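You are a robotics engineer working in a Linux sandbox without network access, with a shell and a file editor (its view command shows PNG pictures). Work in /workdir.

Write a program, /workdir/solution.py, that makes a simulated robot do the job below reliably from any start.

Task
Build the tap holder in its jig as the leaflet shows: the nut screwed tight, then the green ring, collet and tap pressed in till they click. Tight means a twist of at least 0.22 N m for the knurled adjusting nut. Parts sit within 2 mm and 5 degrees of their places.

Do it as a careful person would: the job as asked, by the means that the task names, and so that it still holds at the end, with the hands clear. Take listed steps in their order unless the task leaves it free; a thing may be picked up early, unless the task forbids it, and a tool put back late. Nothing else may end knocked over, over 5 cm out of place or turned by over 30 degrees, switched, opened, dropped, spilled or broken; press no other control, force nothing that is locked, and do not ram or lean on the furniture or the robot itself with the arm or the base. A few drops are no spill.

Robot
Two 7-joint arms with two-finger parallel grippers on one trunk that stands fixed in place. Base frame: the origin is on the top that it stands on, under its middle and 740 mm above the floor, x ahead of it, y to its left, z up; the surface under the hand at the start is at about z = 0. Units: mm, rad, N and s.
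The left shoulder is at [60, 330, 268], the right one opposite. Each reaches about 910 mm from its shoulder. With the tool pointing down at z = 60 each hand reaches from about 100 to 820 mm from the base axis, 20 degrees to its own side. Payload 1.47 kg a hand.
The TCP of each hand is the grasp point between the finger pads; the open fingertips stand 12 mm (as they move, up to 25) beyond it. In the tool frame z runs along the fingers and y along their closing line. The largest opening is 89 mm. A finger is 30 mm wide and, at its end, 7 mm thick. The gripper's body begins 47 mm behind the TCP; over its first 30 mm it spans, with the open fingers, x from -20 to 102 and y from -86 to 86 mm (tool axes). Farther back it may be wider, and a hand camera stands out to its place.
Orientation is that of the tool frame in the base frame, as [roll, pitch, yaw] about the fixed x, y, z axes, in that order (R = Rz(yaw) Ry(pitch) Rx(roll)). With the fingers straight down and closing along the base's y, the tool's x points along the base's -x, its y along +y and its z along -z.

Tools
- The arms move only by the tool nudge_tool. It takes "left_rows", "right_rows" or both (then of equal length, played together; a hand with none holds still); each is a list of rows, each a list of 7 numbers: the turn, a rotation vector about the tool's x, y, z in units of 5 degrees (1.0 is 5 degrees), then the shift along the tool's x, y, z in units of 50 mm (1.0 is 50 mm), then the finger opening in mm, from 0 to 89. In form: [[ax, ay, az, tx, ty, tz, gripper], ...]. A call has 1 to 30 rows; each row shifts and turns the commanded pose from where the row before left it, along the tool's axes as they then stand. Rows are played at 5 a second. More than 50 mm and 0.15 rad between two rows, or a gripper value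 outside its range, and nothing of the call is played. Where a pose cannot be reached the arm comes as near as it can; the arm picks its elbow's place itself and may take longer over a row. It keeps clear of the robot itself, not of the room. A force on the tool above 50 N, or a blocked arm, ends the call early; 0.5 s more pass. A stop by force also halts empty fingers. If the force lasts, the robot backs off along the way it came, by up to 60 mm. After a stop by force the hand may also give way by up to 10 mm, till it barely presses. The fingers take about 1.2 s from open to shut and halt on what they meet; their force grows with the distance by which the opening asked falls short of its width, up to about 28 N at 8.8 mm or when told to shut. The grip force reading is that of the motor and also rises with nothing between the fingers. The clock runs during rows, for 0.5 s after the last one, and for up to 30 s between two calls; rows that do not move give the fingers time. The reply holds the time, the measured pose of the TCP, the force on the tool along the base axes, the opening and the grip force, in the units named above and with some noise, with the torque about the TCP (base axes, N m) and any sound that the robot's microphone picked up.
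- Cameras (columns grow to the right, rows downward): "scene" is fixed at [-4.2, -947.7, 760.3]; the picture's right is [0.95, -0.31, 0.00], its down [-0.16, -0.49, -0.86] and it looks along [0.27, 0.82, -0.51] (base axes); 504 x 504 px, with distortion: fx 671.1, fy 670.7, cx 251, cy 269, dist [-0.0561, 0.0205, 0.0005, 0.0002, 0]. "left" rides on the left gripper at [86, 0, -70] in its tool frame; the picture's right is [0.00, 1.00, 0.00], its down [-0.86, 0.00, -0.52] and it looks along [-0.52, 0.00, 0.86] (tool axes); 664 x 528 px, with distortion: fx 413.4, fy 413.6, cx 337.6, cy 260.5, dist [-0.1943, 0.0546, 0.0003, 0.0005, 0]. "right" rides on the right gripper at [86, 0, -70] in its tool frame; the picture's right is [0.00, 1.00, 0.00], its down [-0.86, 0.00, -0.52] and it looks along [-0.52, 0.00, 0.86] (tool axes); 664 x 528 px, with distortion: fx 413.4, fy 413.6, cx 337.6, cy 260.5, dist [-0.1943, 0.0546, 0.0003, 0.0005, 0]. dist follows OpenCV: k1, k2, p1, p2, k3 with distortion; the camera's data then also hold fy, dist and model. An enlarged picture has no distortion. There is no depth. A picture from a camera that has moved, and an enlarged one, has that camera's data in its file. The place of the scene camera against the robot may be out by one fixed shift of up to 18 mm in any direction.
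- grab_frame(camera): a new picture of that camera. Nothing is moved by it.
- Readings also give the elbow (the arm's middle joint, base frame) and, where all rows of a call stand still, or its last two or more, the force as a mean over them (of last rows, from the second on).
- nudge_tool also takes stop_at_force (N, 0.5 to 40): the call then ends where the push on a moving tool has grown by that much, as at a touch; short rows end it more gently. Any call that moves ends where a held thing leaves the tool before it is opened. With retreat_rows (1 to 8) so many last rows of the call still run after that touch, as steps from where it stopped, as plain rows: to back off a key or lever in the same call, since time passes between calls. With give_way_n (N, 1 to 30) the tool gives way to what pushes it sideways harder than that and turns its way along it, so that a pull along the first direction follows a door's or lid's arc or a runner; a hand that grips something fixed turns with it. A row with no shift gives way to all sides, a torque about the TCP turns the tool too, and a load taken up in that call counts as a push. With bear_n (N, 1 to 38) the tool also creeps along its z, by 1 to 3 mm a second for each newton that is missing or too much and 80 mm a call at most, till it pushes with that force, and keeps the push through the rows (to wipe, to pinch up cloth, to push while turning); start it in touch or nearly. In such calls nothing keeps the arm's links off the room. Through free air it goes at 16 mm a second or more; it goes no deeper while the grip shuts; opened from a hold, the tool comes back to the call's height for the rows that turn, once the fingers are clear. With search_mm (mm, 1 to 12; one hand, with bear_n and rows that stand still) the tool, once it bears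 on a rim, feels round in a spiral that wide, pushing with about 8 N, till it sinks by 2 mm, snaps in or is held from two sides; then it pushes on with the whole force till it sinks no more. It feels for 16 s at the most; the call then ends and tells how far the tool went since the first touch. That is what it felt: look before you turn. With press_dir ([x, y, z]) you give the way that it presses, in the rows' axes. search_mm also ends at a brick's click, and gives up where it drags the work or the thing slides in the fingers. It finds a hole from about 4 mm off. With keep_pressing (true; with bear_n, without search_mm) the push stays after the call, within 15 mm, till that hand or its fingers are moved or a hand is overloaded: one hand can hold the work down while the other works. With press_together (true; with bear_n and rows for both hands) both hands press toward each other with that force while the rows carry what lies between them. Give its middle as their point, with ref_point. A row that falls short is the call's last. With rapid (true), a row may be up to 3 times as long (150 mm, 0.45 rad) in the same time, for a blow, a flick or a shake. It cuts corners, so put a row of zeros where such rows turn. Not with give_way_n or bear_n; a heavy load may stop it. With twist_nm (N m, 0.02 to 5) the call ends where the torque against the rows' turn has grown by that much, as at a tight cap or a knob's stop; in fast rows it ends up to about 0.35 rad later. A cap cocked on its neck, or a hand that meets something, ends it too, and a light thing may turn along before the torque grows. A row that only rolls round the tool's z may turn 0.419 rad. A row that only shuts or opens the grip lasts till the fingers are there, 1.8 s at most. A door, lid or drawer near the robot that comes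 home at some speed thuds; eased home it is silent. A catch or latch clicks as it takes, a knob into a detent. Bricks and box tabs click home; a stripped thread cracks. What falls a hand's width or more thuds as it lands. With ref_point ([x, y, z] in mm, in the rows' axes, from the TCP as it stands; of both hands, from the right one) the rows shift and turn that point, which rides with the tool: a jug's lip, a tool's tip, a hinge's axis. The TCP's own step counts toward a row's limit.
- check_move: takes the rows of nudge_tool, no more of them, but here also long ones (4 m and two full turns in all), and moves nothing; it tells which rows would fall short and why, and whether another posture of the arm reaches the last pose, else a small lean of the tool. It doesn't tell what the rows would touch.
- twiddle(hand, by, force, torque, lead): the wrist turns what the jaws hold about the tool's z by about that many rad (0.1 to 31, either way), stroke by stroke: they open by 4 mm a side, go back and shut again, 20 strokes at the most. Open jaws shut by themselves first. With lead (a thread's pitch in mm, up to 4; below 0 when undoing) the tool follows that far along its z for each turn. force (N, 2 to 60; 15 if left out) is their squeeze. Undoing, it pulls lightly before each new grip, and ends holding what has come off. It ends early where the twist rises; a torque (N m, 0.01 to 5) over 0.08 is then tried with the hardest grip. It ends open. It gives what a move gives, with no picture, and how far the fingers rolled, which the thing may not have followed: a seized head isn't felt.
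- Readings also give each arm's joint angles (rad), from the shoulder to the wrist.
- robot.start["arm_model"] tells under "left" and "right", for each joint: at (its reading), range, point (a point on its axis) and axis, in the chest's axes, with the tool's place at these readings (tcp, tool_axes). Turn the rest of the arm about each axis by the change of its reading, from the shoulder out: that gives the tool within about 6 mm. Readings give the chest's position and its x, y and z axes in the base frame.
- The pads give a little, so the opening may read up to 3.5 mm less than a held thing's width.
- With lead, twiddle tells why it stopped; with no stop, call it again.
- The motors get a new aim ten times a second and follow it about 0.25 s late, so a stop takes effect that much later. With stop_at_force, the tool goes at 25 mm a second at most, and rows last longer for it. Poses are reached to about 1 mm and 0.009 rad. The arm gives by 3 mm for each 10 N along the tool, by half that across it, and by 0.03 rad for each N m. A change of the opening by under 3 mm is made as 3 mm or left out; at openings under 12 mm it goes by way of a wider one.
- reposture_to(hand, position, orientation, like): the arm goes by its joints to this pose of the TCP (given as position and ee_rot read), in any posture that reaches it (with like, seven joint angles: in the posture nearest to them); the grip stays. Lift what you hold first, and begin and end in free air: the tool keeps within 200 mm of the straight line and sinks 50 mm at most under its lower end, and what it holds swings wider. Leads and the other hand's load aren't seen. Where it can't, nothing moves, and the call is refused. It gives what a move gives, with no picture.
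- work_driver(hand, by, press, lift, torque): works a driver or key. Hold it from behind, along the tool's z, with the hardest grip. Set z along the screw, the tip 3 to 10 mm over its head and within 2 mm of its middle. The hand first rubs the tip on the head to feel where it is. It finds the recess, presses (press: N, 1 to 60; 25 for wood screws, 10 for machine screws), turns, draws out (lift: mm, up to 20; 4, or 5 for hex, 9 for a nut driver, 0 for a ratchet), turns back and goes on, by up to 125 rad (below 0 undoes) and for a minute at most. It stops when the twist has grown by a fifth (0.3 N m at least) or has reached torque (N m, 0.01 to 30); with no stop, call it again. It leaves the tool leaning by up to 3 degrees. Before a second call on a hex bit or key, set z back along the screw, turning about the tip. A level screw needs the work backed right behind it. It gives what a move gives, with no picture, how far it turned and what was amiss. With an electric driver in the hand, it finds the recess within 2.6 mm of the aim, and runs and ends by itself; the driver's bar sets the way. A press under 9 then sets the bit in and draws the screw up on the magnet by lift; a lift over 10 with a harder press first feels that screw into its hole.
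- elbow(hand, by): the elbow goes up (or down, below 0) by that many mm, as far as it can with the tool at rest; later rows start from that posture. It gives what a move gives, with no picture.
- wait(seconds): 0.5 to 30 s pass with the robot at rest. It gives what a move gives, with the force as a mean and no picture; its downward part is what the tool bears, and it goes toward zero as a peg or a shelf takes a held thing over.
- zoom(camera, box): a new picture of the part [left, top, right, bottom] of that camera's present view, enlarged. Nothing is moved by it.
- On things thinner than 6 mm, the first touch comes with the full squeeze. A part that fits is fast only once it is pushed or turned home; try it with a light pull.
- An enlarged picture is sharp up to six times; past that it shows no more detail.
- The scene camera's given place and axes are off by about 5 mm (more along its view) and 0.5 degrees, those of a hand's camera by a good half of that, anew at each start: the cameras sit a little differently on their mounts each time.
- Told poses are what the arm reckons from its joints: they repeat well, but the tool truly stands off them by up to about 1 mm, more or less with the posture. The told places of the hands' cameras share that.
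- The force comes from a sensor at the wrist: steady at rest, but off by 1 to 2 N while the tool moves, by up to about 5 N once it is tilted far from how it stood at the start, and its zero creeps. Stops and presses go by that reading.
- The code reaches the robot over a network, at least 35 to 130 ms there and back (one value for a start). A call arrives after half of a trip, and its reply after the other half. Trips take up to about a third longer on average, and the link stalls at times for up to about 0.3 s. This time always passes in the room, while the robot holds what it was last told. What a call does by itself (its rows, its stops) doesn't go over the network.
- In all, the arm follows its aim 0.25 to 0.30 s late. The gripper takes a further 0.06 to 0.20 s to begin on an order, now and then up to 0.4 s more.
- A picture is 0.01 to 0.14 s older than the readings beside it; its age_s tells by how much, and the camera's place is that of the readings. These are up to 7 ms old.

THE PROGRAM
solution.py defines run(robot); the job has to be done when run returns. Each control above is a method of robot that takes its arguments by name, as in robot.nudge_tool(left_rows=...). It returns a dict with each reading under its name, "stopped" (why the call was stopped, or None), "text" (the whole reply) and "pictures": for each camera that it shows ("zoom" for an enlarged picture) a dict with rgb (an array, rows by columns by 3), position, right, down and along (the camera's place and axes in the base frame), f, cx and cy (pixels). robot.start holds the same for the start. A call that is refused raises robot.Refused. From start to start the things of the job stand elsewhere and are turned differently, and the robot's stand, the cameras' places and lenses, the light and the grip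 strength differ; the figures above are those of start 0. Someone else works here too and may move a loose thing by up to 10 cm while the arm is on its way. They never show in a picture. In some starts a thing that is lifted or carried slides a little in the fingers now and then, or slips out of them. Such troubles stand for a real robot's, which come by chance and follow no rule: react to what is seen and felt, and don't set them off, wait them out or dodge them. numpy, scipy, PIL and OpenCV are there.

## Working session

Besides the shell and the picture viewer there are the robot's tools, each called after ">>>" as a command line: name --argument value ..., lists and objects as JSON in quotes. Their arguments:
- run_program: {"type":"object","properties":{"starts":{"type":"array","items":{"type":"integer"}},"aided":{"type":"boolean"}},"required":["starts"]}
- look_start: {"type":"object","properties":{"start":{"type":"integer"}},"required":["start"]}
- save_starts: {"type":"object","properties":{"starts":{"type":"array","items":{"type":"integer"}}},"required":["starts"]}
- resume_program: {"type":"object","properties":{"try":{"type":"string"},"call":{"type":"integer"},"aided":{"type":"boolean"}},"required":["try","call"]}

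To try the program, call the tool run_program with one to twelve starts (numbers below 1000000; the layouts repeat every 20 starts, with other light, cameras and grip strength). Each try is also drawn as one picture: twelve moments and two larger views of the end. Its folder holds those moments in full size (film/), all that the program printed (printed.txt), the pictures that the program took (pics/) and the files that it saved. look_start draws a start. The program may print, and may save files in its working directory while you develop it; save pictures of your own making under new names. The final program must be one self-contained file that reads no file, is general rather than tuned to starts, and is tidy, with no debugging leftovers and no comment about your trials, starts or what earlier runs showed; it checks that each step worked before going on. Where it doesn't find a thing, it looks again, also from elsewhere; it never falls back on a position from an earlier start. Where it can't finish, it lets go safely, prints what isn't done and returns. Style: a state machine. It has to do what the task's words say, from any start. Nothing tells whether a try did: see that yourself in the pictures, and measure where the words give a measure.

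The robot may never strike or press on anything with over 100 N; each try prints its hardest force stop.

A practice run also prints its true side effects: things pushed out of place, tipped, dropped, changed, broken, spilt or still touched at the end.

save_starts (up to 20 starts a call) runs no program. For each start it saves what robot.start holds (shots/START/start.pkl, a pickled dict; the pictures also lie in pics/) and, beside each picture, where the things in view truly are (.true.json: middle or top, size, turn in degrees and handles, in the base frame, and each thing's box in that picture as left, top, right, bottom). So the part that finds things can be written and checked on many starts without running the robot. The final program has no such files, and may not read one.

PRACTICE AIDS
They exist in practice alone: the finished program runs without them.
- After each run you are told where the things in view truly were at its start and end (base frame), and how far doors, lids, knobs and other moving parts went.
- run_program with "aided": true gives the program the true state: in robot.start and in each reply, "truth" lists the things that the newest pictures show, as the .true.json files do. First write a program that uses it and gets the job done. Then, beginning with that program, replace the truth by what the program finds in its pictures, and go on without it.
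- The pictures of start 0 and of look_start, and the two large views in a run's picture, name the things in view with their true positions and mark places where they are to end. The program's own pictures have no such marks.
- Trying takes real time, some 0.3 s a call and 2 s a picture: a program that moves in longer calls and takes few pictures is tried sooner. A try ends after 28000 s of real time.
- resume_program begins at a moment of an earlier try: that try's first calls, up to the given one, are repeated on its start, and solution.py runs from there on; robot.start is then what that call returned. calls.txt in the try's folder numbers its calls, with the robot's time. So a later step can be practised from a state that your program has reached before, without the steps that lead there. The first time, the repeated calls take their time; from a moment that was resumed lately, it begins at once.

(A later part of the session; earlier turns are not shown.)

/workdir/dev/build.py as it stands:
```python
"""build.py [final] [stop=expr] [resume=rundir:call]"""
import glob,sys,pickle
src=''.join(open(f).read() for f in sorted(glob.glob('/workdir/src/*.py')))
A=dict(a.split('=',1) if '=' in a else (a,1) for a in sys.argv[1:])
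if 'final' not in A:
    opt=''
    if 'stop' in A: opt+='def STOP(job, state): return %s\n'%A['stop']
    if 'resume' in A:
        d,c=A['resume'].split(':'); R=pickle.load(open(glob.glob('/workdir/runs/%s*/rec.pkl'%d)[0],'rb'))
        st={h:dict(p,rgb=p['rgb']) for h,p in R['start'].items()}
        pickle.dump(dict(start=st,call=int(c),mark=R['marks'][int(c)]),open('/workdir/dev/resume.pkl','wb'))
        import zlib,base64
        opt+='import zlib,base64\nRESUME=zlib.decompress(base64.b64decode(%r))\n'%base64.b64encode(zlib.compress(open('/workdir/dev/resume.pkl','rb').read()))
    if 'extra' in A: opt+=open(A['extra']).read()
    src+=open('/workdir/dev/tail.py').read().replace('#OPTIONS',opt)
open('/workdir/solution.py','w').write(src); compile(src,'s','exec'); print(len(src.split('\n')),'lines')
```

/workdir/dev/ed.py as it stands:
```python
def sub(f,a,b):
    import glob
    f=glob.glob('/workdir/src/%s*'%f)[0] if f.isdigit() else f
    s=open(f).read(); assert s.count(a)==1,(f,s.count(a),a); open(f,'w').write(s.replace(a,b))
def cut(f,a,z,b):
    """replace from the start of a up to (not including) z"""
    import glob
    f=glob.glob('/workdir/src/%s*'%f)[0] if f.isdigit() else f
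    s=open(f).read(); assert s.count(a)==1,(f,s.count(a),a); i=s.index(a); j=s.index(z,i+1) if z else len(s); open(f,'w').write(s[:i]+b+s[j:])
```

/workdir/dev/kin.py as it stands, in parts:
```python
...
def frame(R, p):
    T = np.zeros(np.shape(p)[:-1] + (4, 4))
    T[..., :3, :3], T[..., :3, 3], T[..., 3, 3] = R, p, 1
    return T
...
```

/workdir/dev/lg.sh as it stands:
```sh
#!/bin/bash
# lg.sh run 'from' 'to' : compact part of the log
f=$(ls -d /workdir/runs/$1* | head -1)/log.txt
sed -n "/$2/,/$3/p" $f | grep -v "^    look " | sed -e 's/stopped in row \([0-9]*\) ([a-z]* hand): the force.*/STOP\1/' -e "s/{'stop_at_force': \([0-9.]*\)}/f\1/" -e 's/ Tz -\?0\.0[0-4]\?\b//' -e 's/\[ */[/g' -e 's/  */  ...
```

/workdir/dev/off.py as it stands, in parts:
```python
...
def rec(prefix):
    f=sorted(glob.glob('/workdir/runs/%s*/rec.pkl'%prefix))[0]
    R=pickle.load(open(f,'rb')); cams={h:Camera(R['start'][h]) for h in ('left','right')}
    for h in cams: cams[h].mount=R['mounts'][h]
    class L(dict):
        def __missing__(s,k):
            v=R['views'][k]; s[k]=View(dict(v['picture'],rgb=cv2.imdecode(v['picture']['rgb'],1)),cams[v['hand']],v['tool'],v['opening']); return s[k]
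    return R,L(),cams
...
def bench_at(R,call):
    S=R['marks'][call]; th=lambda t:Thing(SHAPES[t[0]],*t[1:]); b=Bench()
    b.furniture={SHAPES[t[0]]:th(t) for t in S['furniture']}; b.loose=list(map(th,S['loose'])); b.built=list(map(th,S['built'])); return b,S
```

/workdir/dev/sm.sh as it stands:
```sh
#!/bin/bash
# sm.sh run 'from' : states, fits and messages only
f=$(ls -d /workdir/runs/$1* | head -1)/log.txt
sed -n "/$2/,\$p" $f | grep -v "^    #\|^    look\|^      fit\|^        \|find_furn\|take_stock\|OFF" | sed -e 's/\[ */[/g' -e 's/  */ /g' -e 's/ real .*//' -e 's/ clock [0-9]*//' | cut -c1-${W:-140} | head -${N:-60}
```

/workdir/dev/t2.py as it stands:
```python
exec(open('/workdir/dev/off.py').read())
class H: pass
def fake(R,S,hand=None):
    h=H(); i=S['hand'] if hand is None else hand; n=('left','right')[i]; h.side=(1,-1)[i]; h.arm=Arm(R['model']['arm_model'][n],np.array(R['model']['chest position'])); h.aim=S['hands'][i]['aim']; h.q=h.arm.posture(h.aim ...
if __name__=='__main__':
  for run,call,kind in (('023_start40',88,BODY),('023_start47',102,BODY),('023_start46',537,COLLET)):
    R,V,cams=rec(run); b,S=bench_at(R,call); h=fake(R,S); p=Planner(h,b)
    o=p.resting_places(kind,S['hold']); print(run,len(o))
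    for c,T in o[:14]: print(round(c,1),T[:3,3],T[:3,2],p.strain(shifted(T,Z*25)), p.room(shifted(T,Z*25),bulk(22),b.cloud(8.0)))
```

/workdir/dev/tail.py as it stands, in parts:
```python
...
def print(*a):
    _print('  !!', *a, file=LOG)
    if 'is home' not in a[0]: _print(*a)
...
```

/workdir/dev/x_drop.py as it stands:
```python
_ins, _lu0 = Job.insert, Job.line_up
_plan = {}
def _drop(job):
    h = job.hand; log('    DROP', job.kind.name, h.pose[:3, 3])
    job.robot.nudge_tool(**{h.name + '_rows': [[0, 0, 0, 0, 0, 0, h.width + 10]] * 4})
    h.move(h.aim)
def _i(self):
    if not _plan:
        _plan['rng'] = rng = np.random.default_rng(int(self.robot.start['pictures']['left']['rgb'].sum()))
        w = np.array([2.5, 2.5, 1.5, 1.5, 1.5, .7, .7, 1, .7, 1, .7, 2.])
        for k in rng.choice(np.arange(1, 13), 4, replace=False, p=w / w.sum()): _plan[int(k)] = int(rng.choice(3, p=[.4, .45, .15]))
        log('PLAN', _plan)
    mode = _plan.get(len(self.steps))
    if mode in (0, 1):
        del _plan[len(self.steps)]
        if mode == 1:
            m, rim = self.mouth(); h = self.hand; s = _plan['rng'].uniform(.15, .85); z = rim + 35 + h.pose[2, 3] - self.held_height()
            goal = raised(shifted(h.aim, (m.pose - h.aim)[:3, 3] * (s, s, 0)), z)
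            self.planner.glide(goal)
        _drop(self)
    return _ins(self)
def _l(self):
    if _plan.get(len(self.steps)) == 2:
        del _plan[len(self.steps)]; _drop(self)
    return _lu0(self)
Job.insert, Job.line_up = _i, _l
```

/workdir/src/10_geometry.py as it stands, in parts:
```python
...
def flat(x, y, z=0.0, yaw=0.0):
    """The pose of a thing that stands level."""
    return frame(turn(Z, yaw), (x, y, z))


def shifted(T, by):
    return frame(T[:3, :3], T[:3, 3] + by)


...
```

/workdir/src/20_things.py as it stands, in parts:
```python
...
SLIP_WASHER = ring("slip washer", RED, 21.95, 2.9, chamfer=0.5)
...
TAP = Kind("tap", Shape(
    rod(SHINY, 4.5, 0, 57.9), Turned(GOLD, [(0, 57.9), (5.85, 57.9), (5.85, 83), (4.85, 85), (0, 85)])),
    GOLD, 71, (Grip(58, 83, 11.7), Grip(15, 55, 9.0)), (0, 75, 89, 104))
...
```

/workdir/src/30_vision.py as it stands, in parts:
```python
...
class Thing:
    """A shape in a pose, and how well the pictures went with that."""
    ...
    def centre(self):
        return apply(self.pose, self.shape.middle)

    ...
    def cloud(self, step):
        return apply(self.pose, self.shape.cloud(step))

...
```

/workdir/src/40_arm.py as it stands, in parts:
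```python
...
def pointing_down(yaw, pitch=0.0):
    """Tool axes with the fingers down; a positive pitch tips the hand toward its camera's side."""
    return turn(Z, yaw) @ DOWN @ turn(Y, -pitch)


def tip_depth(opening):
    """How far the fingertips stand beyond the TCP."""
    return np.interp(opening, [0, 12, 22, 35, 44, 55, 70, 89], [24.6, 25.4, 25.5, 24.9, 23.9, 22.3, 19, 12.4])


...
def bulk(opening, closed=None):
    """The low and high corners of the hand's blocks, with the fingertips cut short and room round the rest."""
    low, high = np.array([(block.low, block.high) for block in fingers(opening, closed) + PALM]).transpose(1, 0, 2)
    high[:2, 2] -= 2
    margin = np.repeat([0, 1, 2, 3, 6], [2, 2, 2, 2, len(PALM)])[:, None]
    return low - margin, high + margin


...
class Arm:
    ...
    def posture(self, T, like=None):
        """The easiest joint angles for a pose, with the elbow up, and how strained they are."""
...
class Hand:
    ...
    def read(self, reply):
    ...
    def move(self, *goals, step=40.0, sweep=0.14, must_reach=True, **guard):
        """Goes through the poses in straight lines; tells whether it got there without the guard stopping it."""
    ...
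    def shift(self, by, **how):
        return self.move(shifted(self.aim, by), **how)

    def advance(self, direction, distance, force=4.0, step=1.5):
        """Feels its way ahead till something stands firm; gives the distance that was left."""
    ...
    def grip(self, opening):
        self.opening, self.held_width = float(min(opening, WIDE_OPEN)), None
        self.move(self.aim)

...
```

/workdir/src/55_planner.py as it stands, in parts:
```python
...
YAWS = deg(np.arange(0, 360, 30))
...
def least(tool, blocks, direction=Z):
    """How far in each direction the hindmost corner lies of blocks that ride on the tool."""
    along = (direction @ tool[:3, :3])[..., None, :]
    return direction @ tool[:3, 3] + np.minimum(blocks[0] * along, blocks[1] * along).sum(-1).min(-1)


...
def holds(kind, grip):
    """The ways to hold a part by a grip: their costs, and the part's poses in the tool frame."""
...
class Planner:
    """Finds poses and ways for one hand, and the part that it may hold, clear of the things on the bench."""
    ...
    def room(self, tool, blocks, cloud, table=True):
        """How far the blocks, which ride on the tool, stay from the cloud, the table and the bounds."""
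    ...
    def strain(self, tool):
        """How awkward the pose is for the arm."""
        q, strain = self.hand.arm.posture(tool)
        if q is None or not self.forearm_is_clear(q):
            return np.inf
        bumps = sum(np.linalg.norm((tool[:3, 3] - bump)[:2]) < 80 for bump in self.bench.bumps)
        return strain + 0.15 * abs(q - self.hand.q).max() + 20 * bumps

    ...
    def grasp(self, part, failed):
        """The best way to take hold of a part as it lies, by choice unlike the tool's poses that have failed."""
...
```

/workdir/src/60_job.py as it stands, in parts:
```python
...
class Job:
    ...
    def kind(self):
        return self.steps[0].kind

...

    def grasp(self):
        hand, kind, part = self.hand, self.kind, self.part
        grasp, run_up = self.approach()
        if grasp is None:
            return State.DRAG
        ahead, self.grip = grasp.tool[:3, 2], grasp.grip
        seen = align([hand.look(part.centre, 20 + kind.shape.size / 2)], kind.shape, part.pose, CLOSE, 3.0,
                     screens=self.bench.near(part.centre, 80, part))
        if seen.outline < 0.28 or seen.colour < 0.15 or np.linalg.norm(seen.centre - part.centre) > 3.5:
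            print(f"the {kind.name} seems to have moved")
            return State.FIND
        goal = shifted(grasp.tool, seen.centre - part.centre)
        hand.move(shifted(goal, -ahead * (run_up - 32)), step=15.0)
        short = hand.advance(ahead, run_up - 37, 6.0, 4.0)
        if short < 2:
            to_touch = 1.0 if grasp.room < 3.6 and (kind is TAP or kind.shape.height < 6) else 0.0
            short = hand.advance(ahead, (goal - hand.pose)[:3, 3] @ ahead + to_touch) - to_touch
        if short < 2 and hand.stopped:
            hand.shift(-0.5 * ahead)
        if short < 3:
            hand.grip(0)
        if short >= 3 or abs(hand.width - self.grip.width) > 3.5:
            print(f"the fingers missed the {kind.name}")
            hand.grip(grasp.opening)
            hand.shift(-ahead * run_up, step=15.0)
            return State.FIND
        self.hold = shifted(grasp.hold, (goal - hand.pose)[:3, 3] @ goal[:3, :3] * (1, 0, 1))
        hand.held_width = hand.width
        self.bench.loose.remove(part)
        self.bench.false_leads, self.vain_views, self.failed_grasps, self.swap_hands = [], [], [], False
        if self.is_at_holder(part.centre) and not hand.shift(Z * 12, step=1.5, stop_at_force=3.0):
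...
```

```bash
cd /workdir; N=75 dev/lg.sh 049 'DRAG' 'zzzz' | grep -v "repos\|^ fit"; grep '!!' runs/048_start258/log.txt | head -12
```

```text
== DRAG slip washer call 436 clock 0 tries 1 real 669 cpu 1
 #437 r n1 [215.2 -371.3 125.8] r[-0. -12.1 120.1] w0.0 F [0.5 -0.1 0.4] 
 #439 r n13 [194.8 -320.8 46.8] r[35.3 0. 60. ] w0.0 F [0.3 -0.5 -0.2] 
 carry True t0.2
 #440 r n20 [195.9 -321.5 25.6] r[35.1 0. 60. ] w0.0 F [0.5 -0.1 0.8] f3.0 STOP17
 #441 r n6 [195.9 -321.7 25.6] r[35. 0. 60.] w0.0 F [0.3 0.1 -0.3] f3.0 STOP2
 #442 r n23 [211.6 -410.7 25.5] r[35.2 -0.1 60. ] w0.0 F [0. 1.4 4.2] {'bear_n': 4.0, 'press_dir': [-2.7755575615628914e-17, -0.5733531268057005, 0.8193083619627755], 'stop_at
 #443 r n4 [211.9 -411.2 65. ] r[34.9 0. 60. ] w0.0 F [0.4 0. -0.5] 
== FIND slip washer call 443 clock 775 tries 2 real 690 cpu 3
 #444 r n4 [211.6 -410.7 199.3] r[34.8 0. 60. ] w0.0 F [0.5 0.1 -0.7] 
 #445 r n1 [211.8 -410.8 199.2] r[34.9 0.1 60. ] w88.8 F [0.7 0.4 -0.2] Tz 0.06 
 #448 r n2 [255. -436.5 126.9] r[-0. -12.1 149.9] w88.8 F [0.5 -0.8 -0.1] 
 #450 r n2 [254.5 -435.7 199.7] r[-0. -11.8 149.9] w88.8 F [0.2 -0.3 -0.6] 
 #453 r n2 [255.1 -370.8 126.2] r[-0.2 -12. -150. ] w88.8 F [0.4 0.1 -0.4] 
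 make_out slip washer [196.8 -392.8 1.1] ax[0. -0. 1.] (0.85 0.89) t1.7
== GRASP slip washer call 454 clock 786 tries 2 real 702 cpu 5
 grasp None t1.2
== DRAG slip washer call 454 clock 786 tries 2 real 703 cpu 7
 #455 r n1 [255. -370.7 126.3] r[-0.1 -11.9 -150. ] w0.0 F [0.3 0.2 -0.2] 
 #457 r n9 [204.2 -396.6 48.8] r[-20.1 -0.1 -119.9] w0.0 F [0.6 0.3 -0.7] 
 carry True t0.2
 #458 r n20 [203.7 -396.9 27.3] r[-19.9 -0.1 -119.9] w0.0 F [0.5 -0.2 0.2] f3.0 STOP16
 #459 r n6 [203.6 -396.8 27.3] r[-19.9 -0.1 -119.9] w0.0 F [0.4 -0.3 0.4] f3.0 STOP2
 #460 r n12 [248.4 -389.4 27.2] r[-19.9 -0.1 -119.9] w0.0 F [0.3 -0.4 3.2] {'bear_n': 4.0, 'press_dir': [0.0019999986666669467, 0.3406347392407463, 0.9401935834857214], 'stop_
 #461 r n4 [248.3 -388.8 66.6] r[-19.9 -0.2 -119.9] w0.0 F [0.1 0.2 -0.5] 
== FIND slip washer call 461 clock 804 tries 3 real 721 cpu 8
 #462 r n4 [248.7 -390. 199.5] r[-19.7 -0.1 -119.9] w0.0 F [0.6 0.1 0.1] 
 #463 r n1 [248.9 -390.1 199.4] r[-20. 0. -119.8] w88.4 F [0.2 0.2 -0.5] 
 #466 r n2 [298. -352.9 125.9] r[-0.1 -12.1 -150. ] w88.4 F [-0.1 0.4 -0.7] 
 #468 r n2 [297.4 -353. 200.4] r[0.1 -11.8 -150. ] w88.4 F [0.5 -0.1 -0.7] 
 #471 r n2 [297.6 -417.6 125.7] r[-0.1 -12.1 149.8] w88.4 F [0.2 -0.3 -0.2] 
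 make_out slip washer [234.3 -386. 1.4] ax[0. -0. 1.] (0.86 0.87) t1.3
== GRASP slip washer call 472 clock 815 tries 3 real 732 cpu 10
 grasp None t0.8
== DRAG slip washer call 472 clock 815 tries 3 real 733 cpu 11
 #473 r n1 [297.7 -417.6 125.7] r[-0.1 -12. 149.9] w0.0 F [0.4 -0.2 0. ] 
 #475 r n12 [242.7 -386. 49. ] r[20. 0. 89.8] w0.0 F [0.3 0.2 0. ] 
 carry True t0.3
 #476 r n20 [242.8 -386.1 27.3] r[19.9 0. 89.8] w0.0 F [0.3 0. 0.5] f3.0 STOP16
 #477 r n6 [242.8 -386.1 27.3] r[19.9 0. 89.8] w0.0 F [0.6 0.3 0.4] f3.0 STOP1
 #478 r n12 [287.3 -385.7 27.4] r[20. 0. 89.9] w0.0 F [-1.4 0.1 3.1] {'bear_n': 4.0, 'press_dir': [-0.0, -0.34063542051136014, 0.9401954638760222], 'stop_at_force': 15.0} 
 #479 r n4 [287. -385.3 65.9] r[19.8 0. 89.9] w0.0 F [0.5 0.4 -0.6] 
== FIND slip washer call 479 clock 832 tries 4 real 751 cpu 12
 #480 r n4 [287.4 -386. 198.7] r[19.7 -0. 89.8] w0.0 F [0. -0.1 -0.6] 
 #481 r n1 [287.6 -386.1 198.7] r[19.9 0. 89.8] w88.8 F [0.2 -0.1 -0.3] 
 #484 r n2 [298. -418.9 136.8] r[0.1 -0.2 120.1] w88.8 F [0.1 0. -0.4] 
 #486 r n2 [297.6 -418.2 199.7] r[0. 0. 120.1] w88.8 F [0.7 0.3 -0.3] 
 #489 r n2 [311.1 -367. 137.1] r[-0.2 -0.2 -150. ] w88.8 F [-0.1 -0.1 -0.9] 
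 make_out slip washer [265.8 -385.9 1.9] ax[-0. -0. 1.] (0.84 0.89) t1.5
== GRASP slip washer call 490 clock 844 tries 4 real 761 cpu 14
 grasp [265.8 -385.9 24.8] r[0. 0. 170.] lean 0 hold [0. 0. 24.4] open 60 w 44 cost 8.0 t0.5
 #491 r n1 [311.1 -366.9 137.1] r[-0.1 -0.1 -150. ] w60.0 F [0.1 -0.2 -0.6] 
 #492 r n2 [311.1 -366.6 199.8] r[-0.1 0. -150. ] w60.0 F [0.4 -0.2 -0.2] 
 #495 r n4 [266.2 -386.2 67.2] r[0. -0.1 170. ] w60.0 F [0.3 -0.4 -0.6] 
 #498 r n3 [265.7 -386.4 34.8] r[0. 0. 170.] w60.0 F [0.4 0.2 -0.2] 
 #499 r n2 [265.3 -386.3 29.4] r[0.1 0. 170. ] w60.0 F [0.3 -0.1 -0.6] f6.0 
 #500 r n4 [265.6 -386.2 24.3] r[0. 0.1 170. ] w60.0 F [0.5 0. 0. ] f4.0 
 #501 r n1 [266.4 -386. 27.7] r[0.1 0. 169.9] w0.0 F [0.3 0.3 -0.9] stopped in row 1 (right hand): the held thing left the tool; 
 !! grasp: stopped in row 1 (right hand): the held thing left the tool; the commanded pose is now the measured one
== RECOVER slip washer call 501 clock 857 tries 5 real 773 cpu 15
 #503 r n6 [266.1 -386.2 88.4] r[0.1 0.1 169.9] w0.0 F [0.3 0.2 -0.5] 
== FIND slip washer call 503 clock 859 tries 6 real 774 cpu 15
 #504 r n3 [266.1 -386. 199.8] r[0.1 0.1 169.9] w0.0 F [0.5 0. -0.5] 
 #505 r n1 [266.3 -386.1 199.8] r[0. 0. 169.9] w88.8 F [0.3 0. -0.7] 
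  !! the holder body is home (-0.2 mm)
  !! the friction disc is home (-0.8 mm)
  !! the drive ring is home (-0.9 mm)
  !! the friction disc is home (-1.0 mm)
  !! the pressure plate is home (-0.5 mm)
  !! the wave spring is home (-1.0 mm)
  !! the wave spring is home (-0.4 mm)
  !! insert: the part left the fingers
  !! the slip washer stands -4.3 mm from home
  !! the slip washer isn't where it seemed to be
  !! find: no way to park the arm
  !! find: no way to park the arm
```

```bash
cd /workdir; N=40 dev/sm.sh 049 'FIND slip washer call 503'; grep -n "grip.width + 7" src/55_planner.py;  ulimit -v 3000000; cat > dev/t_dbg.py <<'E'
exec(open('/workdir/dev/t2.py').read().split("if __name__")[0])
R,V,cams=rec('049'); b,S=bench_at(R,472); h=fake(R,S); part=b.loose[S['part']]
p=Planner(h,b); kind=SLIP_WASHER; grip=kind.grips[0]
c,P=holds(kind,grip)
pose=flat(*part.centre[:2]); print(Thing(part.shape,pose).cloud(4.)[:,2].min())
for i in np.argsort(c):
    T=pose@flat(0,0,0,0)@np.linalg.inv(P[i]); l=least(T,bulk(grip.width+7,grip.width))
    if l>2: print(c[i],l,p.strain(T),p.room(T,bulk(grip.width+5,grip.width),b.cloud(4.,part)))
print(p.grasp(part,[]))
E
timeout 300 python3 dev/t_dbg.py
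```

```text
== FIND slip washer call 503 tries 6
 make_out slip washer [265.6 -392.4 1.1] ax[0. -0. 1.] (0.84 0.87) t1.4
== GRASP slip washer call 514 tries 6
 grasp [265.6 -392.4 24.4] r[0. 0. -100.] lean 0 hold [0. 0. 24.4] open 60 w 44 cost 7.9 t0.5
== INSERT slip washer call 526 tries 6
 !! insert: the part left the fingers
== RECOVER slip washer call 528 tries 7
== FIND slip washer call 531 tries 8
 make_out None t0.4
 !! the slip washer isn't where it seemed to be
 spot slip washer slip washer [336.6 -98.8 11.4] ax[-0.03 -0.03 1. ] (0.76 0.88) t5.3
== FIND slip washer call 547 tries 9
 make_out slip washer [336.2 -98.7 12. ] ax[-0.01 -0. 1. ] (0.81 0.90) t1.8
== GRASP slip washer call 556 tries 9
 grasp [332. -102.2 34.6] r[0. -12. -140.] lean 12 hold [10.3 0. 22.3] open 60 w 44 cost 3.0 t12.8
== INSERT slip washer call 568 tries 9
 carry True t0.1
 hold [10.17 -0.03 21.49] [-0.2 0. -0.98] was [10.38 0. 21.11] [-0.21 0. -0.98] [0.85 0.85 0.2 0.26 0.17 0.83 0.84 0.36 0.17 0.16]
 mouth size26 [350. 0.6 62.5] ax[-0. -0. 1.] (0.75 0.86) [0.75 0.75 0.72 0.46 0.26]
== CHECK slip washer call 577 tries 9
 !! the slip washer is home (-0.4 mm)
== FIND adjusting nut call 583 tries 1
mounts [(array([1.1 , 1.92, -1.49]), array([-0.02, 0.04, -0.1 ])), (array([-1.24, -0.32, -1.26]), array([0.12, 0.06, -0.07]))]
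212:            if least(tool, bulk(grip.width + 7, grip.width)) < 2.4:
0.0
5.213809523809524 2.4499999999999993 inf 0.8576575902156947
5.413809523809524 2.4499999999999993 inf -2.490319958315183
5.413809523809524 2.4499999999999993 inf 2.4499999999999993
5.6138095238095245 2.4499999999999993 inf -5.644312390263465
5.6138095238095245 2.4499999999999993 7.715700777822463 2.4499999999999993
None
```

```bash
cd /workdir; ulimit -v 3000000; cat > dev/t_dbg.py <<'E'
exec(open('/workdir/dev/t2.py').read().split("if __name__")[0])
R,V,cams=rec('049'); b,S=bench_at(R,472); h=fake(R,S); part=b.loose[S['part']]
p=Planner(h,b); kind=SLIP_WASHER; grip=kind.grips[0]; print(part.centre,part.axis,S['state'],h.side)
for yaw in YAWS:
    T=frame(pointing_down(yaw),np.r_[part.centre[:2],24.36]); q,s=h.arm.posture(T)
    print(np.degrees(yaw).round(),q,s,p.strain(T),p.room(T,bulk(grip.width+5,grip.width),b.cloud(4.,part)))
print(h.arm.range)
E
timeout 300 python3 dev/t_dbg.py
```

```text
[ 234.31 -386.      1.45] [ 0. -0.  1.] DRAG -1
0.0 None inf inf 0.8576575902156947
30.0 None inf inf 2.448888888888888
60.0 None inf inf 2.448888888888888
90.0 None inf inf 2.448888888888888
120.0 None inf inf 2.448888888888888
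150.0 None inf inf 2.448888888888888
180.0 None inf inf 2.448888888888888
210.0 None inf inf 2.4488888888888845
240.0 None inf inf 2.4488888888888916
270.0 None inf inf 2.448888888888888
300.0 None inf inf 2.448888888888888
330.0 None inf inf -1.2121555562133466
[[-3.05  3.05]
 [-2.02  2.06]
 [-3.05  3.05]
 [-0.05  3.16]
 [-3.05  3.05]
 [-1.66  3.11]
 [-3.05  3.05]]
```

```bash
cd /workdir; N=22 dev/lg.sh 049 'GRASP slip washer call 514' 'RECOVER' | tail -14; cat > /tmp/e.py <<'E'
exec(open('/workdir/dev/ed.py').read())
sub('60','''        if short < 2:
            to_touch = 1.0 if grasp.room < 3.6 and (kind is TAP or kind.shape.height < 6) else 0.0
''','''        stretch = tip_depth(self.grip.width) - tip_depth(grasp.opening)
        if short < 2:
            to_touch = 1 + stretch if grasp.room < 3.6 and (kind is TAP or kind.shape.height < 6) else 0.0
''')
sub('60','''            hand.shift(-0.5 * ahead)
''','''            hand.shift(-max(stretch - 0.8, 0.5) * ahead)
''')
E
python3 /tmp/e.py; python3 dev/build.py resume=049_start258:490 stop="len(job.steps)<5"
```

```text
 #515 r n1 [297.7 -442. 126.7] r[0. -11.9 120.1] w60.0 F [0.4 0.8 0. ] 
 #516 r n2 [298.5 -441.7 200.3] r[0. -11.8 120.1] w60.0 F [0.7 -0.2 -0.4] 
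 #517 r repos n0 [265.5 -392.2 200.1] r[-0.2 0.1 -100. ] w60.0 F [0.2 0.2 0. ] 
 #519 r n4 [265.5 -392. 67.2] r[-0.2 -0.1 -100.1] w60.0 F [0.5 0.2 -0.3] 
 fit slip washer [265.5 -392.2 1.4] ax[0. -0. 1.] (0.87 0.92) moved [-0.1 0.17 0.22]
 #522 r n3 [265.7 -392.3 35.3] r[-0.1 -0.1 -100.1] w60.0 F [1. -0.1 0. ] 
 #523 r n2 [265.3 -392.4 29.2] r[-0.1 -0.1 -100.1] w60.0 F [0.4 0.2 -0.1] f6.0 
 #524 r n4 [265.6 -392.5 23.9] r[-0. -0.1 -100.2] w60.0 F [0.3 0.1 -0.4] f4.0 
 #525 r n1 [265.6 -392.6 24.1] r[-0. -0.1 -100.2] w43.6 F [0.6 0. 0.2] 
 #526 r n4 [265. -391.9 79. ] r[-0.1 -0.1 -100.1] w43.6 F [0.3 -0.4 -0.7] 
== INSERT slip washer call 526 clock 886 tries 6 real 799 cpu 18
 #528 r n17 [347.4 -15.1 187.4] r[-0.1 -0.3 -100.2] w21.2 F [0.6 0.1 -0.5] stopped in row 16 (right hand): the held thing left the tool heard: thud
 !! insert: the part left the fingers
== RECOVER slip washer call 528 clock 890 tries 7 real 805 cpu 18
2019 lines
```

>>> resume_program --try "049_start258" --call 490

```text
start 258: the program ran to its end; ended at 946 s after 57 calls; force stops 0; side effects: none; picture: runs/050_start258/film.png
truly, at the start (base frame, mm): holder body middle [236.0, -39.0, 48.0], turned 10.0 degrees; friction disc middle [322.0, 326.0, 22.0], turned -76.0 degrees; drive ring middle [266.0, 234.0, 25.0], turned -76.0 degrees; friction disc middle [248.0, 308.0, 22.0], turned -76.0 degrees; pressure plate middle [238.0, -216.0, 23.0], turned -82.0 degrees; wave spring middle [340.0, 252.0, 23.0], turned -76.0 degrees; wave spring middle [248.0, -291.0, 23.0], turned -82.0 degrees; slip washer middle [358.0, 178.0, 22.0], turned -76.0 degrees; knurled adjusting nut middle [228.0, -140.0, 26.0], turned -82.0 degrees; size ring middle [363.0,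 -265.0, 13.0], turned -169.0 degrees; tap collet middle [324.0, -338.0, 11.0], turned 28.0 degrees; machine tap middle [324.0, -281.0, 53.0], turned -82.0 degrees; leaflet middle [628.0, 111.0, 133.0], turned -95.0 degrees; fittings board middle [276.0, -210.0, 16.0], turned -82.0 degrees; ring board middle [303.0, 243.0, 13.0], turned -76.0 degrees
truly, at the end (base frame, mm): holder body middle [350.0, 0.0, 63.0], turned -91.0 degrees; drive ring middle [350.0, -1.0, 62.0], turned -53.0 degrees; friction disc middle [350.0, -1.0, 55.0], turned -109.0 degrees; pressure plate middle [351.0, 0.0, 73.0], turned -55.0 degrees; wave spring middle [350.0, 0.0, 78.0], turned -49.0 degrees; wave spring middle [350.0, 0.0, 83.0], turned -54.0 degrees; slip washer middle [350.0, 0.0, 87.0], turned 59.0 degrees; knurled adjusting nut middle [228.0, -140.0, 26.0], turned -82.0 degrees; size ring middle [363.0, -265.0, 13.0], turned -169.0 degrees; tap collet middle [324.0, -338.0, 11.0], turned 28.0 degrees; machine tap middle [324.0, -281.0, 53.0], turned -82.0 degrees; fittings board middle [276.0, -210.0, 16.0], turned -82.0 degrees; ring board middle [303.0, 243.0, 13.0], turned -76.0 degrees; leaflet middle [628.0, 111.0, 133.0], turned -95.0 degrees
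insert: the part left the fingers
```

```bash
cd /workdir; N=60 W=210 dev/lg.sh 050 'GRASP' 'zzz' | grep -v "repos" | sed -n '6,22p;30,44p'
```

```text
 fit slip washer [265.6 -385.7 1.6] ax[-0. 0. 1.] (0.87 0.92) moved [-0.26 0.14 -0.36]
 #498 r n3 [265.9 -385.7 34.5] r[0.1 0. 169.8] w60.0 F [-0.1 0. 0. ] 
 #499 r n2 [265.7 -385.6 29.7] r[0.1 0.1 169.8] w60.0 F [-0.1 0.4 -0.4] f6.0 
 #500 r n6 [266. -385.4 21.3] r[0.1 0.1 169.9] w60.0 F [0.2 -0.2 0.3] f4.0 STOP6
 #501 r n1 [266. -385.4 21.3] r[0.1 0.1 169.8] w60.0 F [0.3 -0.4 0.5] f4.0 
 #502 r n1 [266.3 -386.3 23.8] r[-0. 0. 169.8] w43.6 F [-0.6 0.1 10.2] 
 OFF [0.3 -0.9 3. ] q [0.47 -0.58 -1.09 3.07 -1.01 0.62 0.54] " [-45.0, -434.9, 525.9]\nright joints allow a turn about the tool's z of: [3.316, -3.84]\nchest position: [0.1, -0.0, 267.9]\nchest axes: [[1.0, 0.
 #503 r n4 [264.9 -385.8 75.4] r[-0. 0. 169.8] w43.6 F [0.3 0.2 -1. ] 
 OFF [-1.4 0.5 -3.4] q [0.37 -0.91 -0.87 3.06 -0.83 0.96 0.47] "\nright_elbow: [-122.0, -442.9, 474.0]\nright joints allow a turn about the tool's z of: [3.491, -3.84]\nchest position: [0.1, -0.0, 267.9]\nchest
== INSERT slip washer call 503 clock 859 tries 1 real 89 cpu 2
 #505 r n18 [304.2 -206.2 171.2] r[0.4 -0.2 -176.1] w23.6 F [0.4 0.4 -0.4] stopped in row 10 (right hand): the held thing left the tool heard: thud
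 !! insert: the part left the fingers
== RECOVER slip washer call 505 clock 862 tries 2 real 93 cpu 2
 #507 r n1 [304.2 -206. 170.9] r[0.4 -0.2 -176.1] w57.6 F [0.2 0.2 -0.6] 
 #508 r n4 [304.6 -205.9 216.8] r[0.4 -0.1 -176.1] w57.6 F [0.5 0.2 -0.2] 
== FIND slip washer call 508 clock 865 tries 3 real 95 cpu 2
 #509 r n1 [304.6 -205.9 216.9] r[0.4 -0.2 -176.1] w57.6 F [0.5 0.2 -0.2] 
 grasp [300.6 -245.5 34.7] r[0. 0. -70.] lean 0 hold [10. 0. 24.4] open 60 w 44 cost 7.4 t40.4
 #520 r n1 [322.1 -173.4 146.6] r[0.1 0. -120. ] w59.6 F [0.5 0.1 -0.6] 
 #521 r n2 [321.8 -173.6 200.1] r[0.1 0.1 -120. ] w59.6 F [0.4 0.2 -0.6] 
 #524 r n4 [300.2 -245.5 77.8] r[-0.2 0. -70. ] w59.6 F [0.5 0.2 -0.9] 
 fit slip washer [297.3 -236.6 11.6] ax[0. -0. 1.] (0.81 0.89) moved [0.11 -0.45 -0.16]
 #527 r n3 [300.3 -246.2 44.9] r[-0.1 0. -70. ] w59.6 F [0.3 0.1 -0.9] 
 #528 r n2 [300.6 -245.6 39.9] r[-0.1 0.1 -70. ] w59.6 F [0.7 0. -0.5] f6.0 
 #529 r n7 [300.9 -245.6 31.1] r[-0. 0. -70.] w59.6 F [0.1 0.2 0.2] f4.0 STOP7
 #530 r n1 [301. -245.7 33.4] r[-0. 0. -70.] w59.6 F [0.6 0.2 -0.4] 
 #531 r n1 [300.8 -245.6 33.9] r[-0. 0. -70.] w43.6 F [-0.6 -0.2 3.3] 
 #532 r n4 [300.5 -246.1 87.7] r[-0. 0. -70.] w43.6 F [0.4 0.2 -0.4] 
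== INSERT slip washer call 532 clock 921 tries 3 real 179 cpu 46
 #534 r n11 [352.6 -10.3 189.9] r[-0. 0. -70.] w43.6 F [0.4 0.2 -0.5] 
 carry True t0.1
 hold [9.47 0.29 23.82] [-0. 0. -1.] was [9.66 0. 23.76] [0. 0. -1.] [0.84 0.83 0.31 0.33 0.24 0.84 0.85 0.46 0.25 0.21]
```

```bash
cd /workdir; cat > /tmp/e.py <<'E'
exec(open('/workdir/dev/ed.py').read())
cut('60','''        hand.move(shifted(goal, -ahead * (run_up - 32)), step=15.0)''','''            print(f"the fingers missed''','''        if not self.close_in(grasp, goal, run_up):
''')
sub('60','''    def grasp(self):
''','''    def close_in(self, grasp, goal, run_up):
        """Feels its way to the goal, right down to what a thin part lies on, and shuts the fingers, which stretch
        as they shut; tells whether they have the part."""
        hand, ahead = self.hand, goal[:3, 2]
        stretch = tip_depth(grasp.grip.width) - tip_depth(grasp.opening)
        to_touch = 1.5 + stretch if grasp.room < 3.6 and (self.kind is TAP or self.kind.shape.height < 6) else 0.0
        hand.move(shifted(goal, -ahead * (run_up - 32)), step=15.0)
        short = hand.advance(ahead, run_up - 37, 6.0, 4.0)
        if short < 2:
            short = hand.advance(ahead, (goal - hand.pose)[:3, 3] @ ahead + to_touch) - to_touch
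        if short >= 3:
            return False
        if short < 2 and (hand.stopped or to_touch):
            hand.shift(-max(stretch - 0.8, 0.5) * ahead)
        hand.grip(0)
        return abs(hand.width - grasp.grip.width) < 3.5

    def grasp(self):
''')
E
python3 /tmp/e.py; sed -n '/def grasp(self)/,/def drag/p' src/60_job.py;  python3 dev/build.py resume=048_start252:617
```

```text
    def grasp(self):
        hand, kind, part = self.hand, self.kind, self.part
        grasp, run_up = self.approach()
        if grasp is None:
            return State.DRAG
        ahead, self.grip = grasp.tool[:3, 2], grasp.grip
        seen = align([hand.look(part.centre, 20 + kind.shape.size / 2)], kind.shape, part.pose, CLOSE, 3.0,
                     screens=self.bench.near(part.centre, 80, part))
        if seen.outline < 0.28 or seen.colour < 0.15 or np.linalg.norm(seen.centre - part.centre) > 3.5:
            print(f"the {kind.name} seems to have moved")
            return State.FIND
        goal = shifted(grasp.tool, seen.centre - part.centre)
        if not self.close_in(grasp, goal, run_up):
            print(f"the fingers missed the {kind.name}")
            hand.grip(grasp.opening)
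            hand.shift(-ahead * run_up, step=15.0)
            return State.FIND
        self.hold = shifted(grasp.hold, (goal - hand.pose)[:3, 3] @ goal[:3, :3] * (1, 0, 1))
        hand.held_width = hand.width
        self.bench.loose.remove(part)
        self.bench.false_leads, self.vain_views, self.failed_grasps, self.swap_hands = [], [], [], False
        if self.is_at_holder(part.centre) and not hand.shift(Z * 12, step=1.5, stop_at_force=3.0):
            print(f"the {kind.name} is fast on the holder")
            self.let_go()
            return State.SCREW if kind is NUT else State.CHECK
        hand.move(shifted(hand.aim, Z * 12), shifted(hand.aim, Z * 24), shifted(hand.aim, Z * 55), step=16.0)
        return State.INSERT if self.can_go_in else State.SET_DOWN

    def drag(self):
2025 lines
```

>>> resume_program --try "048_start252" --call 617

```text
start 252: the program ran to its end; ended at 1276 s after 109 calls; force stops 0; side effects: none; picture: runs/051_start252/film.png
truly, at the start (base frame, mm): holder body middle [234.0, -136.0, 48.0], turned -149.0 degrees; friction disc middle [232.0, 185.0, 22.0], turned -78.0 degrees; drive ring middle [173.0, 96.0, 25.0], turned -78.0 degrees; friction disc middle [158.0, 170.0, 22.0], turned -78.0 degrees; pressure plate middle [440.0, -330.0, 23.0], turned -91.0 degrees; wave spring middle [247.0, 111.0, 23.0], turned -78.0 degrees; wave spring middle [438.0, -406.0, 23.0], turned -91.0 degrees; slip washer middle [263.0, 37.0, 22.0], turned -78.0 degrees; knurled adjusting nut middle [441.0, -254.0, 26.0], turned -91.0 degrees; size ring middle [338.0, -234.0, 5.0], turned -132.0 degrees; tap collet middle [350.0, -151.0, 20.0], turned -91.0 degrees; machine tap middle [514.0, -407.0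, 53.0], turned -91.0 degrees; leaflet middle [567.0, 67.0, 133.0], turned -106.0 degrees; fittings board middle [478.0, -330.0, 16.0], turned -91.0 degrees; tap box middle [670.0, -520.0, 11.0], turned -86.0 degrees; ring board middle [210.0, 103.0, 13.0], turned -78.0 degrees
truly, at the end (base frame, mm): holder body middle [350.0, -100.0, 63.0], turned -89.0 degrees; drive ring middle [350.0, -100.0, 61.0], turned -106.0 degrees; pressure plate middle [350.0, -101.0, 72.0], turned -119.0 degrees; wave spring middle [351.0, -101.0, 77.0], turned -106.0 degrees; wave spring middle [351.0, -100.0, 82.0], turned -64.0 degrees; slip washer middle [351.0, -101.0, 86.0], turned -51.0 degrees; knurled adjusting nut middle [350.0, -100.0, 94.0], turned -81.0 degrees; size ring middle [350.0, -100.0, 106.0], turned -162.0 degrees; tap collet middle [350.0, -100.0, 109.0], turned 26.0 degrees; machine tap middle [350.0, -100.0, 140.0], turned -62.0 degrees
the tap holder is built
```

```bash
cd /workdir; rm -rf src_bak7; cp -r src src_bak7; python3 dev/build.py extra=dev/x_drop.py
```

```text
2049 lines
```

>>> run_program --starts '[300,301,302,303,304,305]'

```text
start 300: the program ran to its end; ended at 1526 s after 920 calls; force stops 0; side effects: none; picture: runs/052_start300/film.png
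truly, at the start (base frame, mm): holder body middle [489.0, 120.0, 24.0], turned 89.0 degrees; friction disc middle [293.0, 355.0, 22.0], turned -83.0 degrees; drive ring middle [227.0, 270.0, 25.0], turned -83.0 degrees; friction disc middle [218.0, 346.0, 22.0], turned -83.0 degrees; pressure plate middle [297.0, -139.0, 23.0], turned -111.0 degrees; wave spring middle [302.0, 279.0, 23.0], turned -83.0 degrees; wave spring middle [271.0, -210.0, 23.0], turned -111.0 degrees; slip washer middle [311.0, 204.0, 22.0], turned -83.0 degrees; knurled adjusting nut middle [324.0, -68.0, 26.0], turned -111.0 degrees; size ring middle [294.0, 59.0, 11.0], turned 108.0 degrees; tap collet middle [358.0, -205.0, 21.0], turned 9.0 degrees; machine tap middle [342.0, -237.0, 53.0], turned -111.0 degrees; leaflet middle [596.0, 279.0, 133.0], turned -78.0 degrees; fittings board middle [333.0, -153.0, 16.0], turned -111.0 degrees; ring board middle [265.0, 275.0, 13.0], turned -83.0 degrees; screw carton middle [680.0, 660.0, 30.0], turned -82.0 degrees
truly, at the end (base frame, mm): holder body middle [350.0, 100.0, 63.0], turned 91.0 degrees; drive ring middle [350.0, 99.0, 61.0], turned -110.0 degrees; friction disc middle [350.0, 99.0, 68.0], turned -110.0 degrees; pressure plate middle [350.0, 100.0, 72.0], turned -82.0 degrees; wave spring middle [350.0, 99.0, 77.0], turned -109.0 degrees; wave spring middle [350.0, 100.0, 82.0], turned -136.0 degrees; slip washer middle [350.0, 99.0, 86.0], turned -55.0 degrees; knurled adjusting nut middle [350.0, 100.0, 94.0], turned -148.0 degrees; size ring middle [350.0, 100.0, 106.0], turned 167.0 degrees; tap collet middle [350.0, 100.0, 109.0], turned 154.0 degrees; machine tap middle [350.0, 100.0, 140.0], turned -83.0 degrees
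insert: the part left the fingers
insert: the part left the fingers
insert: the part left the fingers
the collet isn't where it seemed to be
the collet isn't where it seemed to be
insert: the part left the fingers
the tap holder is built

start 301: the program ran to its end; ended at 843 s after 531 calls; force stops 0; side effects: none; picture: runs/052_start301/film.png
truly, at the start (base frame, mm): holder body middle [217.0, -25.0, 48.0], turned -139.0 degrees; friction disc middle [329.0, 234.0, 22.0], turned -79.0 degrees; drive ring middle [269.0, 145.0, 25.0], turned -79.0 degrees; friction disc middle [254.0, 219.0, 22.0], turned -79.0 degrees; pressure plate middle [327.0, -231.0, 23.0], turned -89.0 degrees; wave spring middle [343.0, 159.0, 23.0], turned -79.0 degrees; wave spring middle [328.0, -307.0, 23.0], turned -89.0 degrees; slip washer middle [358.0, 85.0, 22.0], turned -79.0 degrees; knurled adjusting nut middle [326.0, -156.0, 26.0], turned -89.0 degrees; size ring middle [352.0, -403.0, 5.0], turned -80.0 degrees; machine tap middle [404.0, -306.0, 53.0], turned -89.0 degrees; leaflet middle [616.0, -5.0, 133.0], turned -90.0 degrees; ring board middle [306.0, 152.0, 13.0], turned -79.0 degrees; fittings board middle [365.0, -231.0, 16.0], turned -89.0 degrees; tap box middle [670.0, -470.0, 11.0], turned -86.0 degrees
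truly, at the end (base frame, mm): holder body middle [350.0, -50.0, 63.0], turned -90.0 degrees; friction disc middle [350.0, -50.0, 55.0], turned -108.0 degrees; drive ring middle [350.0, -50.0, 62.0], turned -107.0 degrees; friction disc middle [350.0, -50.0, 68.0], turned -108.0 degrees; pressure plate middle [349.0, -50.0, 73.0], turned -61.0 degrees; wave spring middle [329.0, 32.0, 10.0], turned 44.0 degrees; wave spring middle [328.0, -307.0, 23.0], turned -89.0 degrees; slip washer middle [354.0, 31.0, 11.0], turned 77.0 degrees; knurled adjusting nut middle [326.0, -156.0, 26.0], turned -89.0 degrees; size ring middle [352.0, -403.0, 5.0], turned -80.0 degrees; tap collet middle [204.0, -352.0, 11.0], turned 116.0 degrees; machine tap middle [404.0, -306.0, 53.0], turned -89.0 degrees
insert: the part left the fingers
insert: the part left the fingers
the wave spring isn't where it seemed to be
the fingers missed the wave spring
the fingers missed the wave spring
the fingers missed the wave spring
set_down: no place to put the part down
set_down: no place to put the part down
set_down: no place to put the part down
set_down: no place to put the part down
set_down: no place to put the part down
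set_down: no place to put the part down
set_down: no place to put the part down
set_down: no place to put the part down
set_down: no place to put the part down
set_down: no place to put the part down
set_down: no place to put the part down
set_down: no place to put the part down
set_down: no place to put the part down
set_down: no place to put the part down
set_down: no place to put the part down
set_down: no place to put the part down
set_down: no place to put the part down
set_down: no place to put the part down
set_down: no place to put the part down
set_down: no place to put the part down
set_down: no place to put the part down
set_down: no place to put the part down
not fitted: wave spring, wave spring, slip washer, adjusting nut, green ring, collet, tap

start 302: the program ran to its end; ended at 1229 s after 735 calls; force stops 0; side effects: none; picture: runs/052_start302/film.png
truly, at the start (base frame, mm): holder body middle [137.0, 107.0, 48.0], turned 16.0 degrees; friction disc middle [328.0, 233.0, 22.0], turned -78.0 degrees; drive ring middle [269.0, 144.0, 25.0], turned -78.0 degrees; friction disc middle [254.0, 218.0, 22.0], turned -78.0 degrees; pressure plate middle [201.0, -319.0, 23.0], turned -93.0 degrees; wave spring middle [343.0, 159.0, 23.0], turned -78.0 degrees; wave spring middle [198.0, -395.0, 23.0], turned -93.0 degrees; slip washer middle [359.0, 85.0, 22.0], turned -78.0 degrees; knurled adjusting nut middle [205.0, -243.0, 26.0], turned -93.0 degrees; size ring middle [393.0, -122.0, 5.0], turned 61.0 degrees; tap collet middle [303.0, -431.0, 20.0], turned 131.0 degrees; machine tap middle [274.0, -398.0, 53.0], turned -93.0 degrees; leaflet middle [540.0, -76.0, 133.0], turned -91.0 degrees; ring board middle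 [306.0, 151.0, 13.0], turned -78.0 degrees; fittings board middle [239.0, -321.0, 16.0], turned -93.0 degrees
truly, at the end (base frame, mm): holder body middle [300.0, -100.0, 63.0], turned -89.0 degrees; friction disc middle [300.0, -100.0, 68.0], turned -106.0 degrees; drive ring middle [300.0, -100.0, 61.0], turned -106.0 degrees; friction disc middle [300.0, -100.0, 55.0], turned -106.0 degrees; pressure plate middle [300.0, -100.0, 72.0], turned -89.0 degrees; wave spring middle [300.0, -100.0, 77.0], turned -106.0 degrees; wave spring middle [300.0, -100.0, 82.0], turned -63.0 degrees; slip washer middle [300.0, -100.0, 86.0], turned -107.0 degrees; knurled adjusting nut middle [300.0, -100.0, 94.0], turned 169.0 degrees; size ring middle [300.0, -100.0, 106.0], turned 31.0 degrees; tap collet middle [300.0, -100.0, 109.0], turned -45.0 degrees; machine tap middle [300.0, -100.0, 140.0], turned -65.0 degrees
insert: the part left the fingers
insert: the part left the fingers
the green ring seems to have moved
the green ring isn't where it seemed to be
insert: the part left the fingers
insert: the part left the fingers
the tap holder is built

start 303: the program ran to its end; ended at 1243 s after 717 calls; force stops 0; side effects: none; picture: runs/052_start303/film.png
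truly, at the start (base frame, mm): holder body middle [168.0, 168.0, 48.0], turned -26.0 degrees; friction disc middle [431.0, 375.0, 22.0], turned -90.0 degrees; drive ring middle [355.0, 299.0, 25.0], turned -90.0 degrees; friction disc middle [355.0, 375.0, 22.0], turned -90.0 degrees; pressure plate middle [231.0, -191.0, 23.0], turned -75.0 degrees; wave spring middle [431.0, 299.0, 23.0], turned -90.0 degrees; wave spring middle [251.0, -264.0, 23.0], turned -75.0 degrees; slip washer middle [430.0, 223.0, 22.0], turned -90.0 degrees; knurled adjusting nut middle [212.0, -117.0, 26.0], turned -75.0 degrees; size ring middle [227.0, 47.0, 5.0], turned -85.0 degrees; tap collet middle [256.0, -72.0, 21.0], turned 151.0 degrees; machine tap middle [324.0, -245.0, 53.0], turned -75.0 degrees; ring board middle [393.0, 299.0, 13.0], turned -90.0 degrees; screw carton middle [680.0, 610.0, 30.0], turned -82.0 degrees; leaflet middle [635.0, 170.0, 133.0], turned -77.0 degrees; fittings board middle [268.0, -181.0, 16.0], turned -75.0 degrees
truly, at the end (base frame, mm): holder body middle [350.0, 50.0, 63.0], turned -89.0 degrees; friction disc middle [350.0, 50.0, 68.0], turned -63.0 degrees; drive ring middle [350.0, 49.0, 61.0], turned -62.0 degrees; friction disc middle [350.0, 50.0, 55.0], turned -118.0 degrees; pressure plate middle [350.0, 50.0, 72.0], turned -47.0 degrees; wave spring middle [350.0, 50.0, 77.0], turned -65.0 degrees; slip washer middle [350.0, 50.0, 86.0], turned -119.0 degrees; knurled adjusting nut middle [350.0, 50.0, 94.0], turned -91.0 degrees; size ring middle [350.0, 50.0, 106.0], turned -57.0 degrees; tap collet middle [350.0, 50.0, 109.0], turned 131.0 degrees; machine tap middle [350.0, 50.0, 140.0], turned -48.0 degrees
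insert: the part left the fingers
insert: the part left the fingers
insert: the part left the fingers
insert: the part left the fingers
the tap holder is built

start 304: the program ran to its end; ended at 1295 s after 790 calls; force stops 0; side effects: none; picture: runs/052_start304/film.png
truly, at the start (base frame, mm): holder body middle [202.0, 169.0, 48.0], turned -51.0 degrees; friction disc middle [423.0, 257.0, 22.0], turned -88.0 degrees; drive ring middle [350.0, 179.0, 25.0], turned -88.0 degrees; friction disc middle [347.0, 254.0, 22.0], turned -88.0 degrees; pressure plate middle [302.0, -215.0, 23.0], turned -90.0 degrees; wave spring middle [426.0, 181.0, 23.0], turned -88.0 degrees; wave spring middle [302.0, -291.0, 23.0], turned -90.0 degrees; slip washer middle [429.0, 105.0, 22.0], turned -88.0 degrees; knurled adjusting nut middle [302.0, -139.0, 26.0], turned -90.0 degrees; size ring middle [486.0, -238.0, 5.0], turned 75.0 degrees; tap collet middle [233.0, -242.0, 11.0], turned -27.0 degrees; machine tap middle [378.0, -291.0, 53.0], turned -90.0 degrees; ring board middle [388.0, 180.0, 13.0], turned -88.0 degrees; leaflet middle [610.0, 63.0, 133.0], turned -84.0 degrees; fittings board middle [340.0, -215.0, 16.0], turned -90.0 degrees; tap box middle [670.0, -420.0, 11.0], turned -86.0 degrees
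truly, at the end (base frame, mm): holder body middle [350.0, 0.0, 63.0], turned -89.0 degrees; friction disc middle [350.0, 0.0, 68.0], turned -57.0 degrees; drive ring middle [350.0, 0.0, 61.0], turned -60.0 degrees; friction disc middle [350.0, 0.0, 55.0], turned -60.0 degrees; pressure plate middle [351.0, 0.0, 72.0], turned -13.0 degrees; wave spring middle [351.0, -1.0, 77.0], turned -60.0 degrees; wave spring middle [351.0, 0.0, 82.0], turned -63.0 degrees; slip washer middle [351.0, -1.0, 86.0], turned -60.0 degrees; knurled adjusting nut middle [350.0, 0.0, 94.0], turned -164.0 degrees; size ring middle [350.0, 0.0, 106.0], turned 102.0 degrees; tap collet middle [350.0, 0.0, 109.0], turned -103.0 degrees; machine tap middle [350.0, 0.0, 140.0], turned -34.0 degrees
insert: the part left the fingers
insert: the part left the fingers
the pressure plate isn't where it seemed to be
insert: the part left the fingers
insert: the part left the fingers
the tap holder is built

start 305: the program ran to its end; ended at 1272 s after 794 calls; force stops 0; side effects: none; picture: runs/052_start305/film.png
truly, at the start (base frame, mm): holder body middle [211.0, -32.0, 48.0], turned 33.0 degrees; friction disc middle [280.0, 229.0, 22.0], turned -102.0 degrees; drive ring middle [190.0, 171.0, 25.0], turned -102.0 degrees; friction disc middle [206.0, 245.0, 22.0], turned -102.0 degrees; pressure plate middle [193.0, -218.0, 23.0], turned -99.0 degrees; wave spring middle [264.0, 155.0, 23.0], turned -102.0 degrees; slip washer middle [249.0, 81.0, 22.0], turned -102.0 degrees; knurled adjusting nut middle [206.0, -143.0, 26.0], turned -99.0 degrees; size ring middle [405.0, -223.0, 5.0], turned -168.0 degrees; tap collet middle [365.0, -365.0, 11.0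], turned -18.0 degrees; machine tap middle [256.0, -305.0, 53.0], turned -99.0 degrees; leaflet middle [494.0, 230.0, 133.0], turned -83.0 degrees; fittings board middle [231.0, -224.0, 16.0], turned -99.0 degrees; ring board middle [227.0, 163.0, 13.0], turned -102.0 degrees; tap box middle [670.0, -420.0, 11.0], turned -86.0 degrees; tap box middle [715.0, -430.0, 11.0], turned -93.0 degrees
truly, at the end (base frame, mm): holder body middle [350.0, 0.0, 63.0], turned -89.0 degrees; friction disc middle [350.0, 0.0, 55.0], turned -73.0 degrees; drive ring middle [350.0, 1.0, 61.0], turned -129.0 degrees; pressure plate middle [350.0, 0.0, 72.0], turned -66.0 degrees; wave spring middle [351.0, 0.0, 77.0], turned -129.0 degrees; wave spring middle [350.0, 1.0, 82.0], turned -70.0 degrees; slip washer middle [350.0, 0.0, 86.0], turned -73.0 degrees; knurled adjusting nut middle [350.0, 0.0, 94.0], turned 36.0 degrees; size ring middle [350.0, 0.0, 106.0], turned -120.0 degrees; tap collet middle [350.0, 0.0, 109.0], turned -105.0 degrees; machine tap middle [350.0, 0.0, 140.0], turned -100.0 degrees
insert: the part left the fingers
insert: the part left the fingers
insert: the part left the fingers
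the green ring didn't go in
insert: the part left the fingers
the tap holder is built
```

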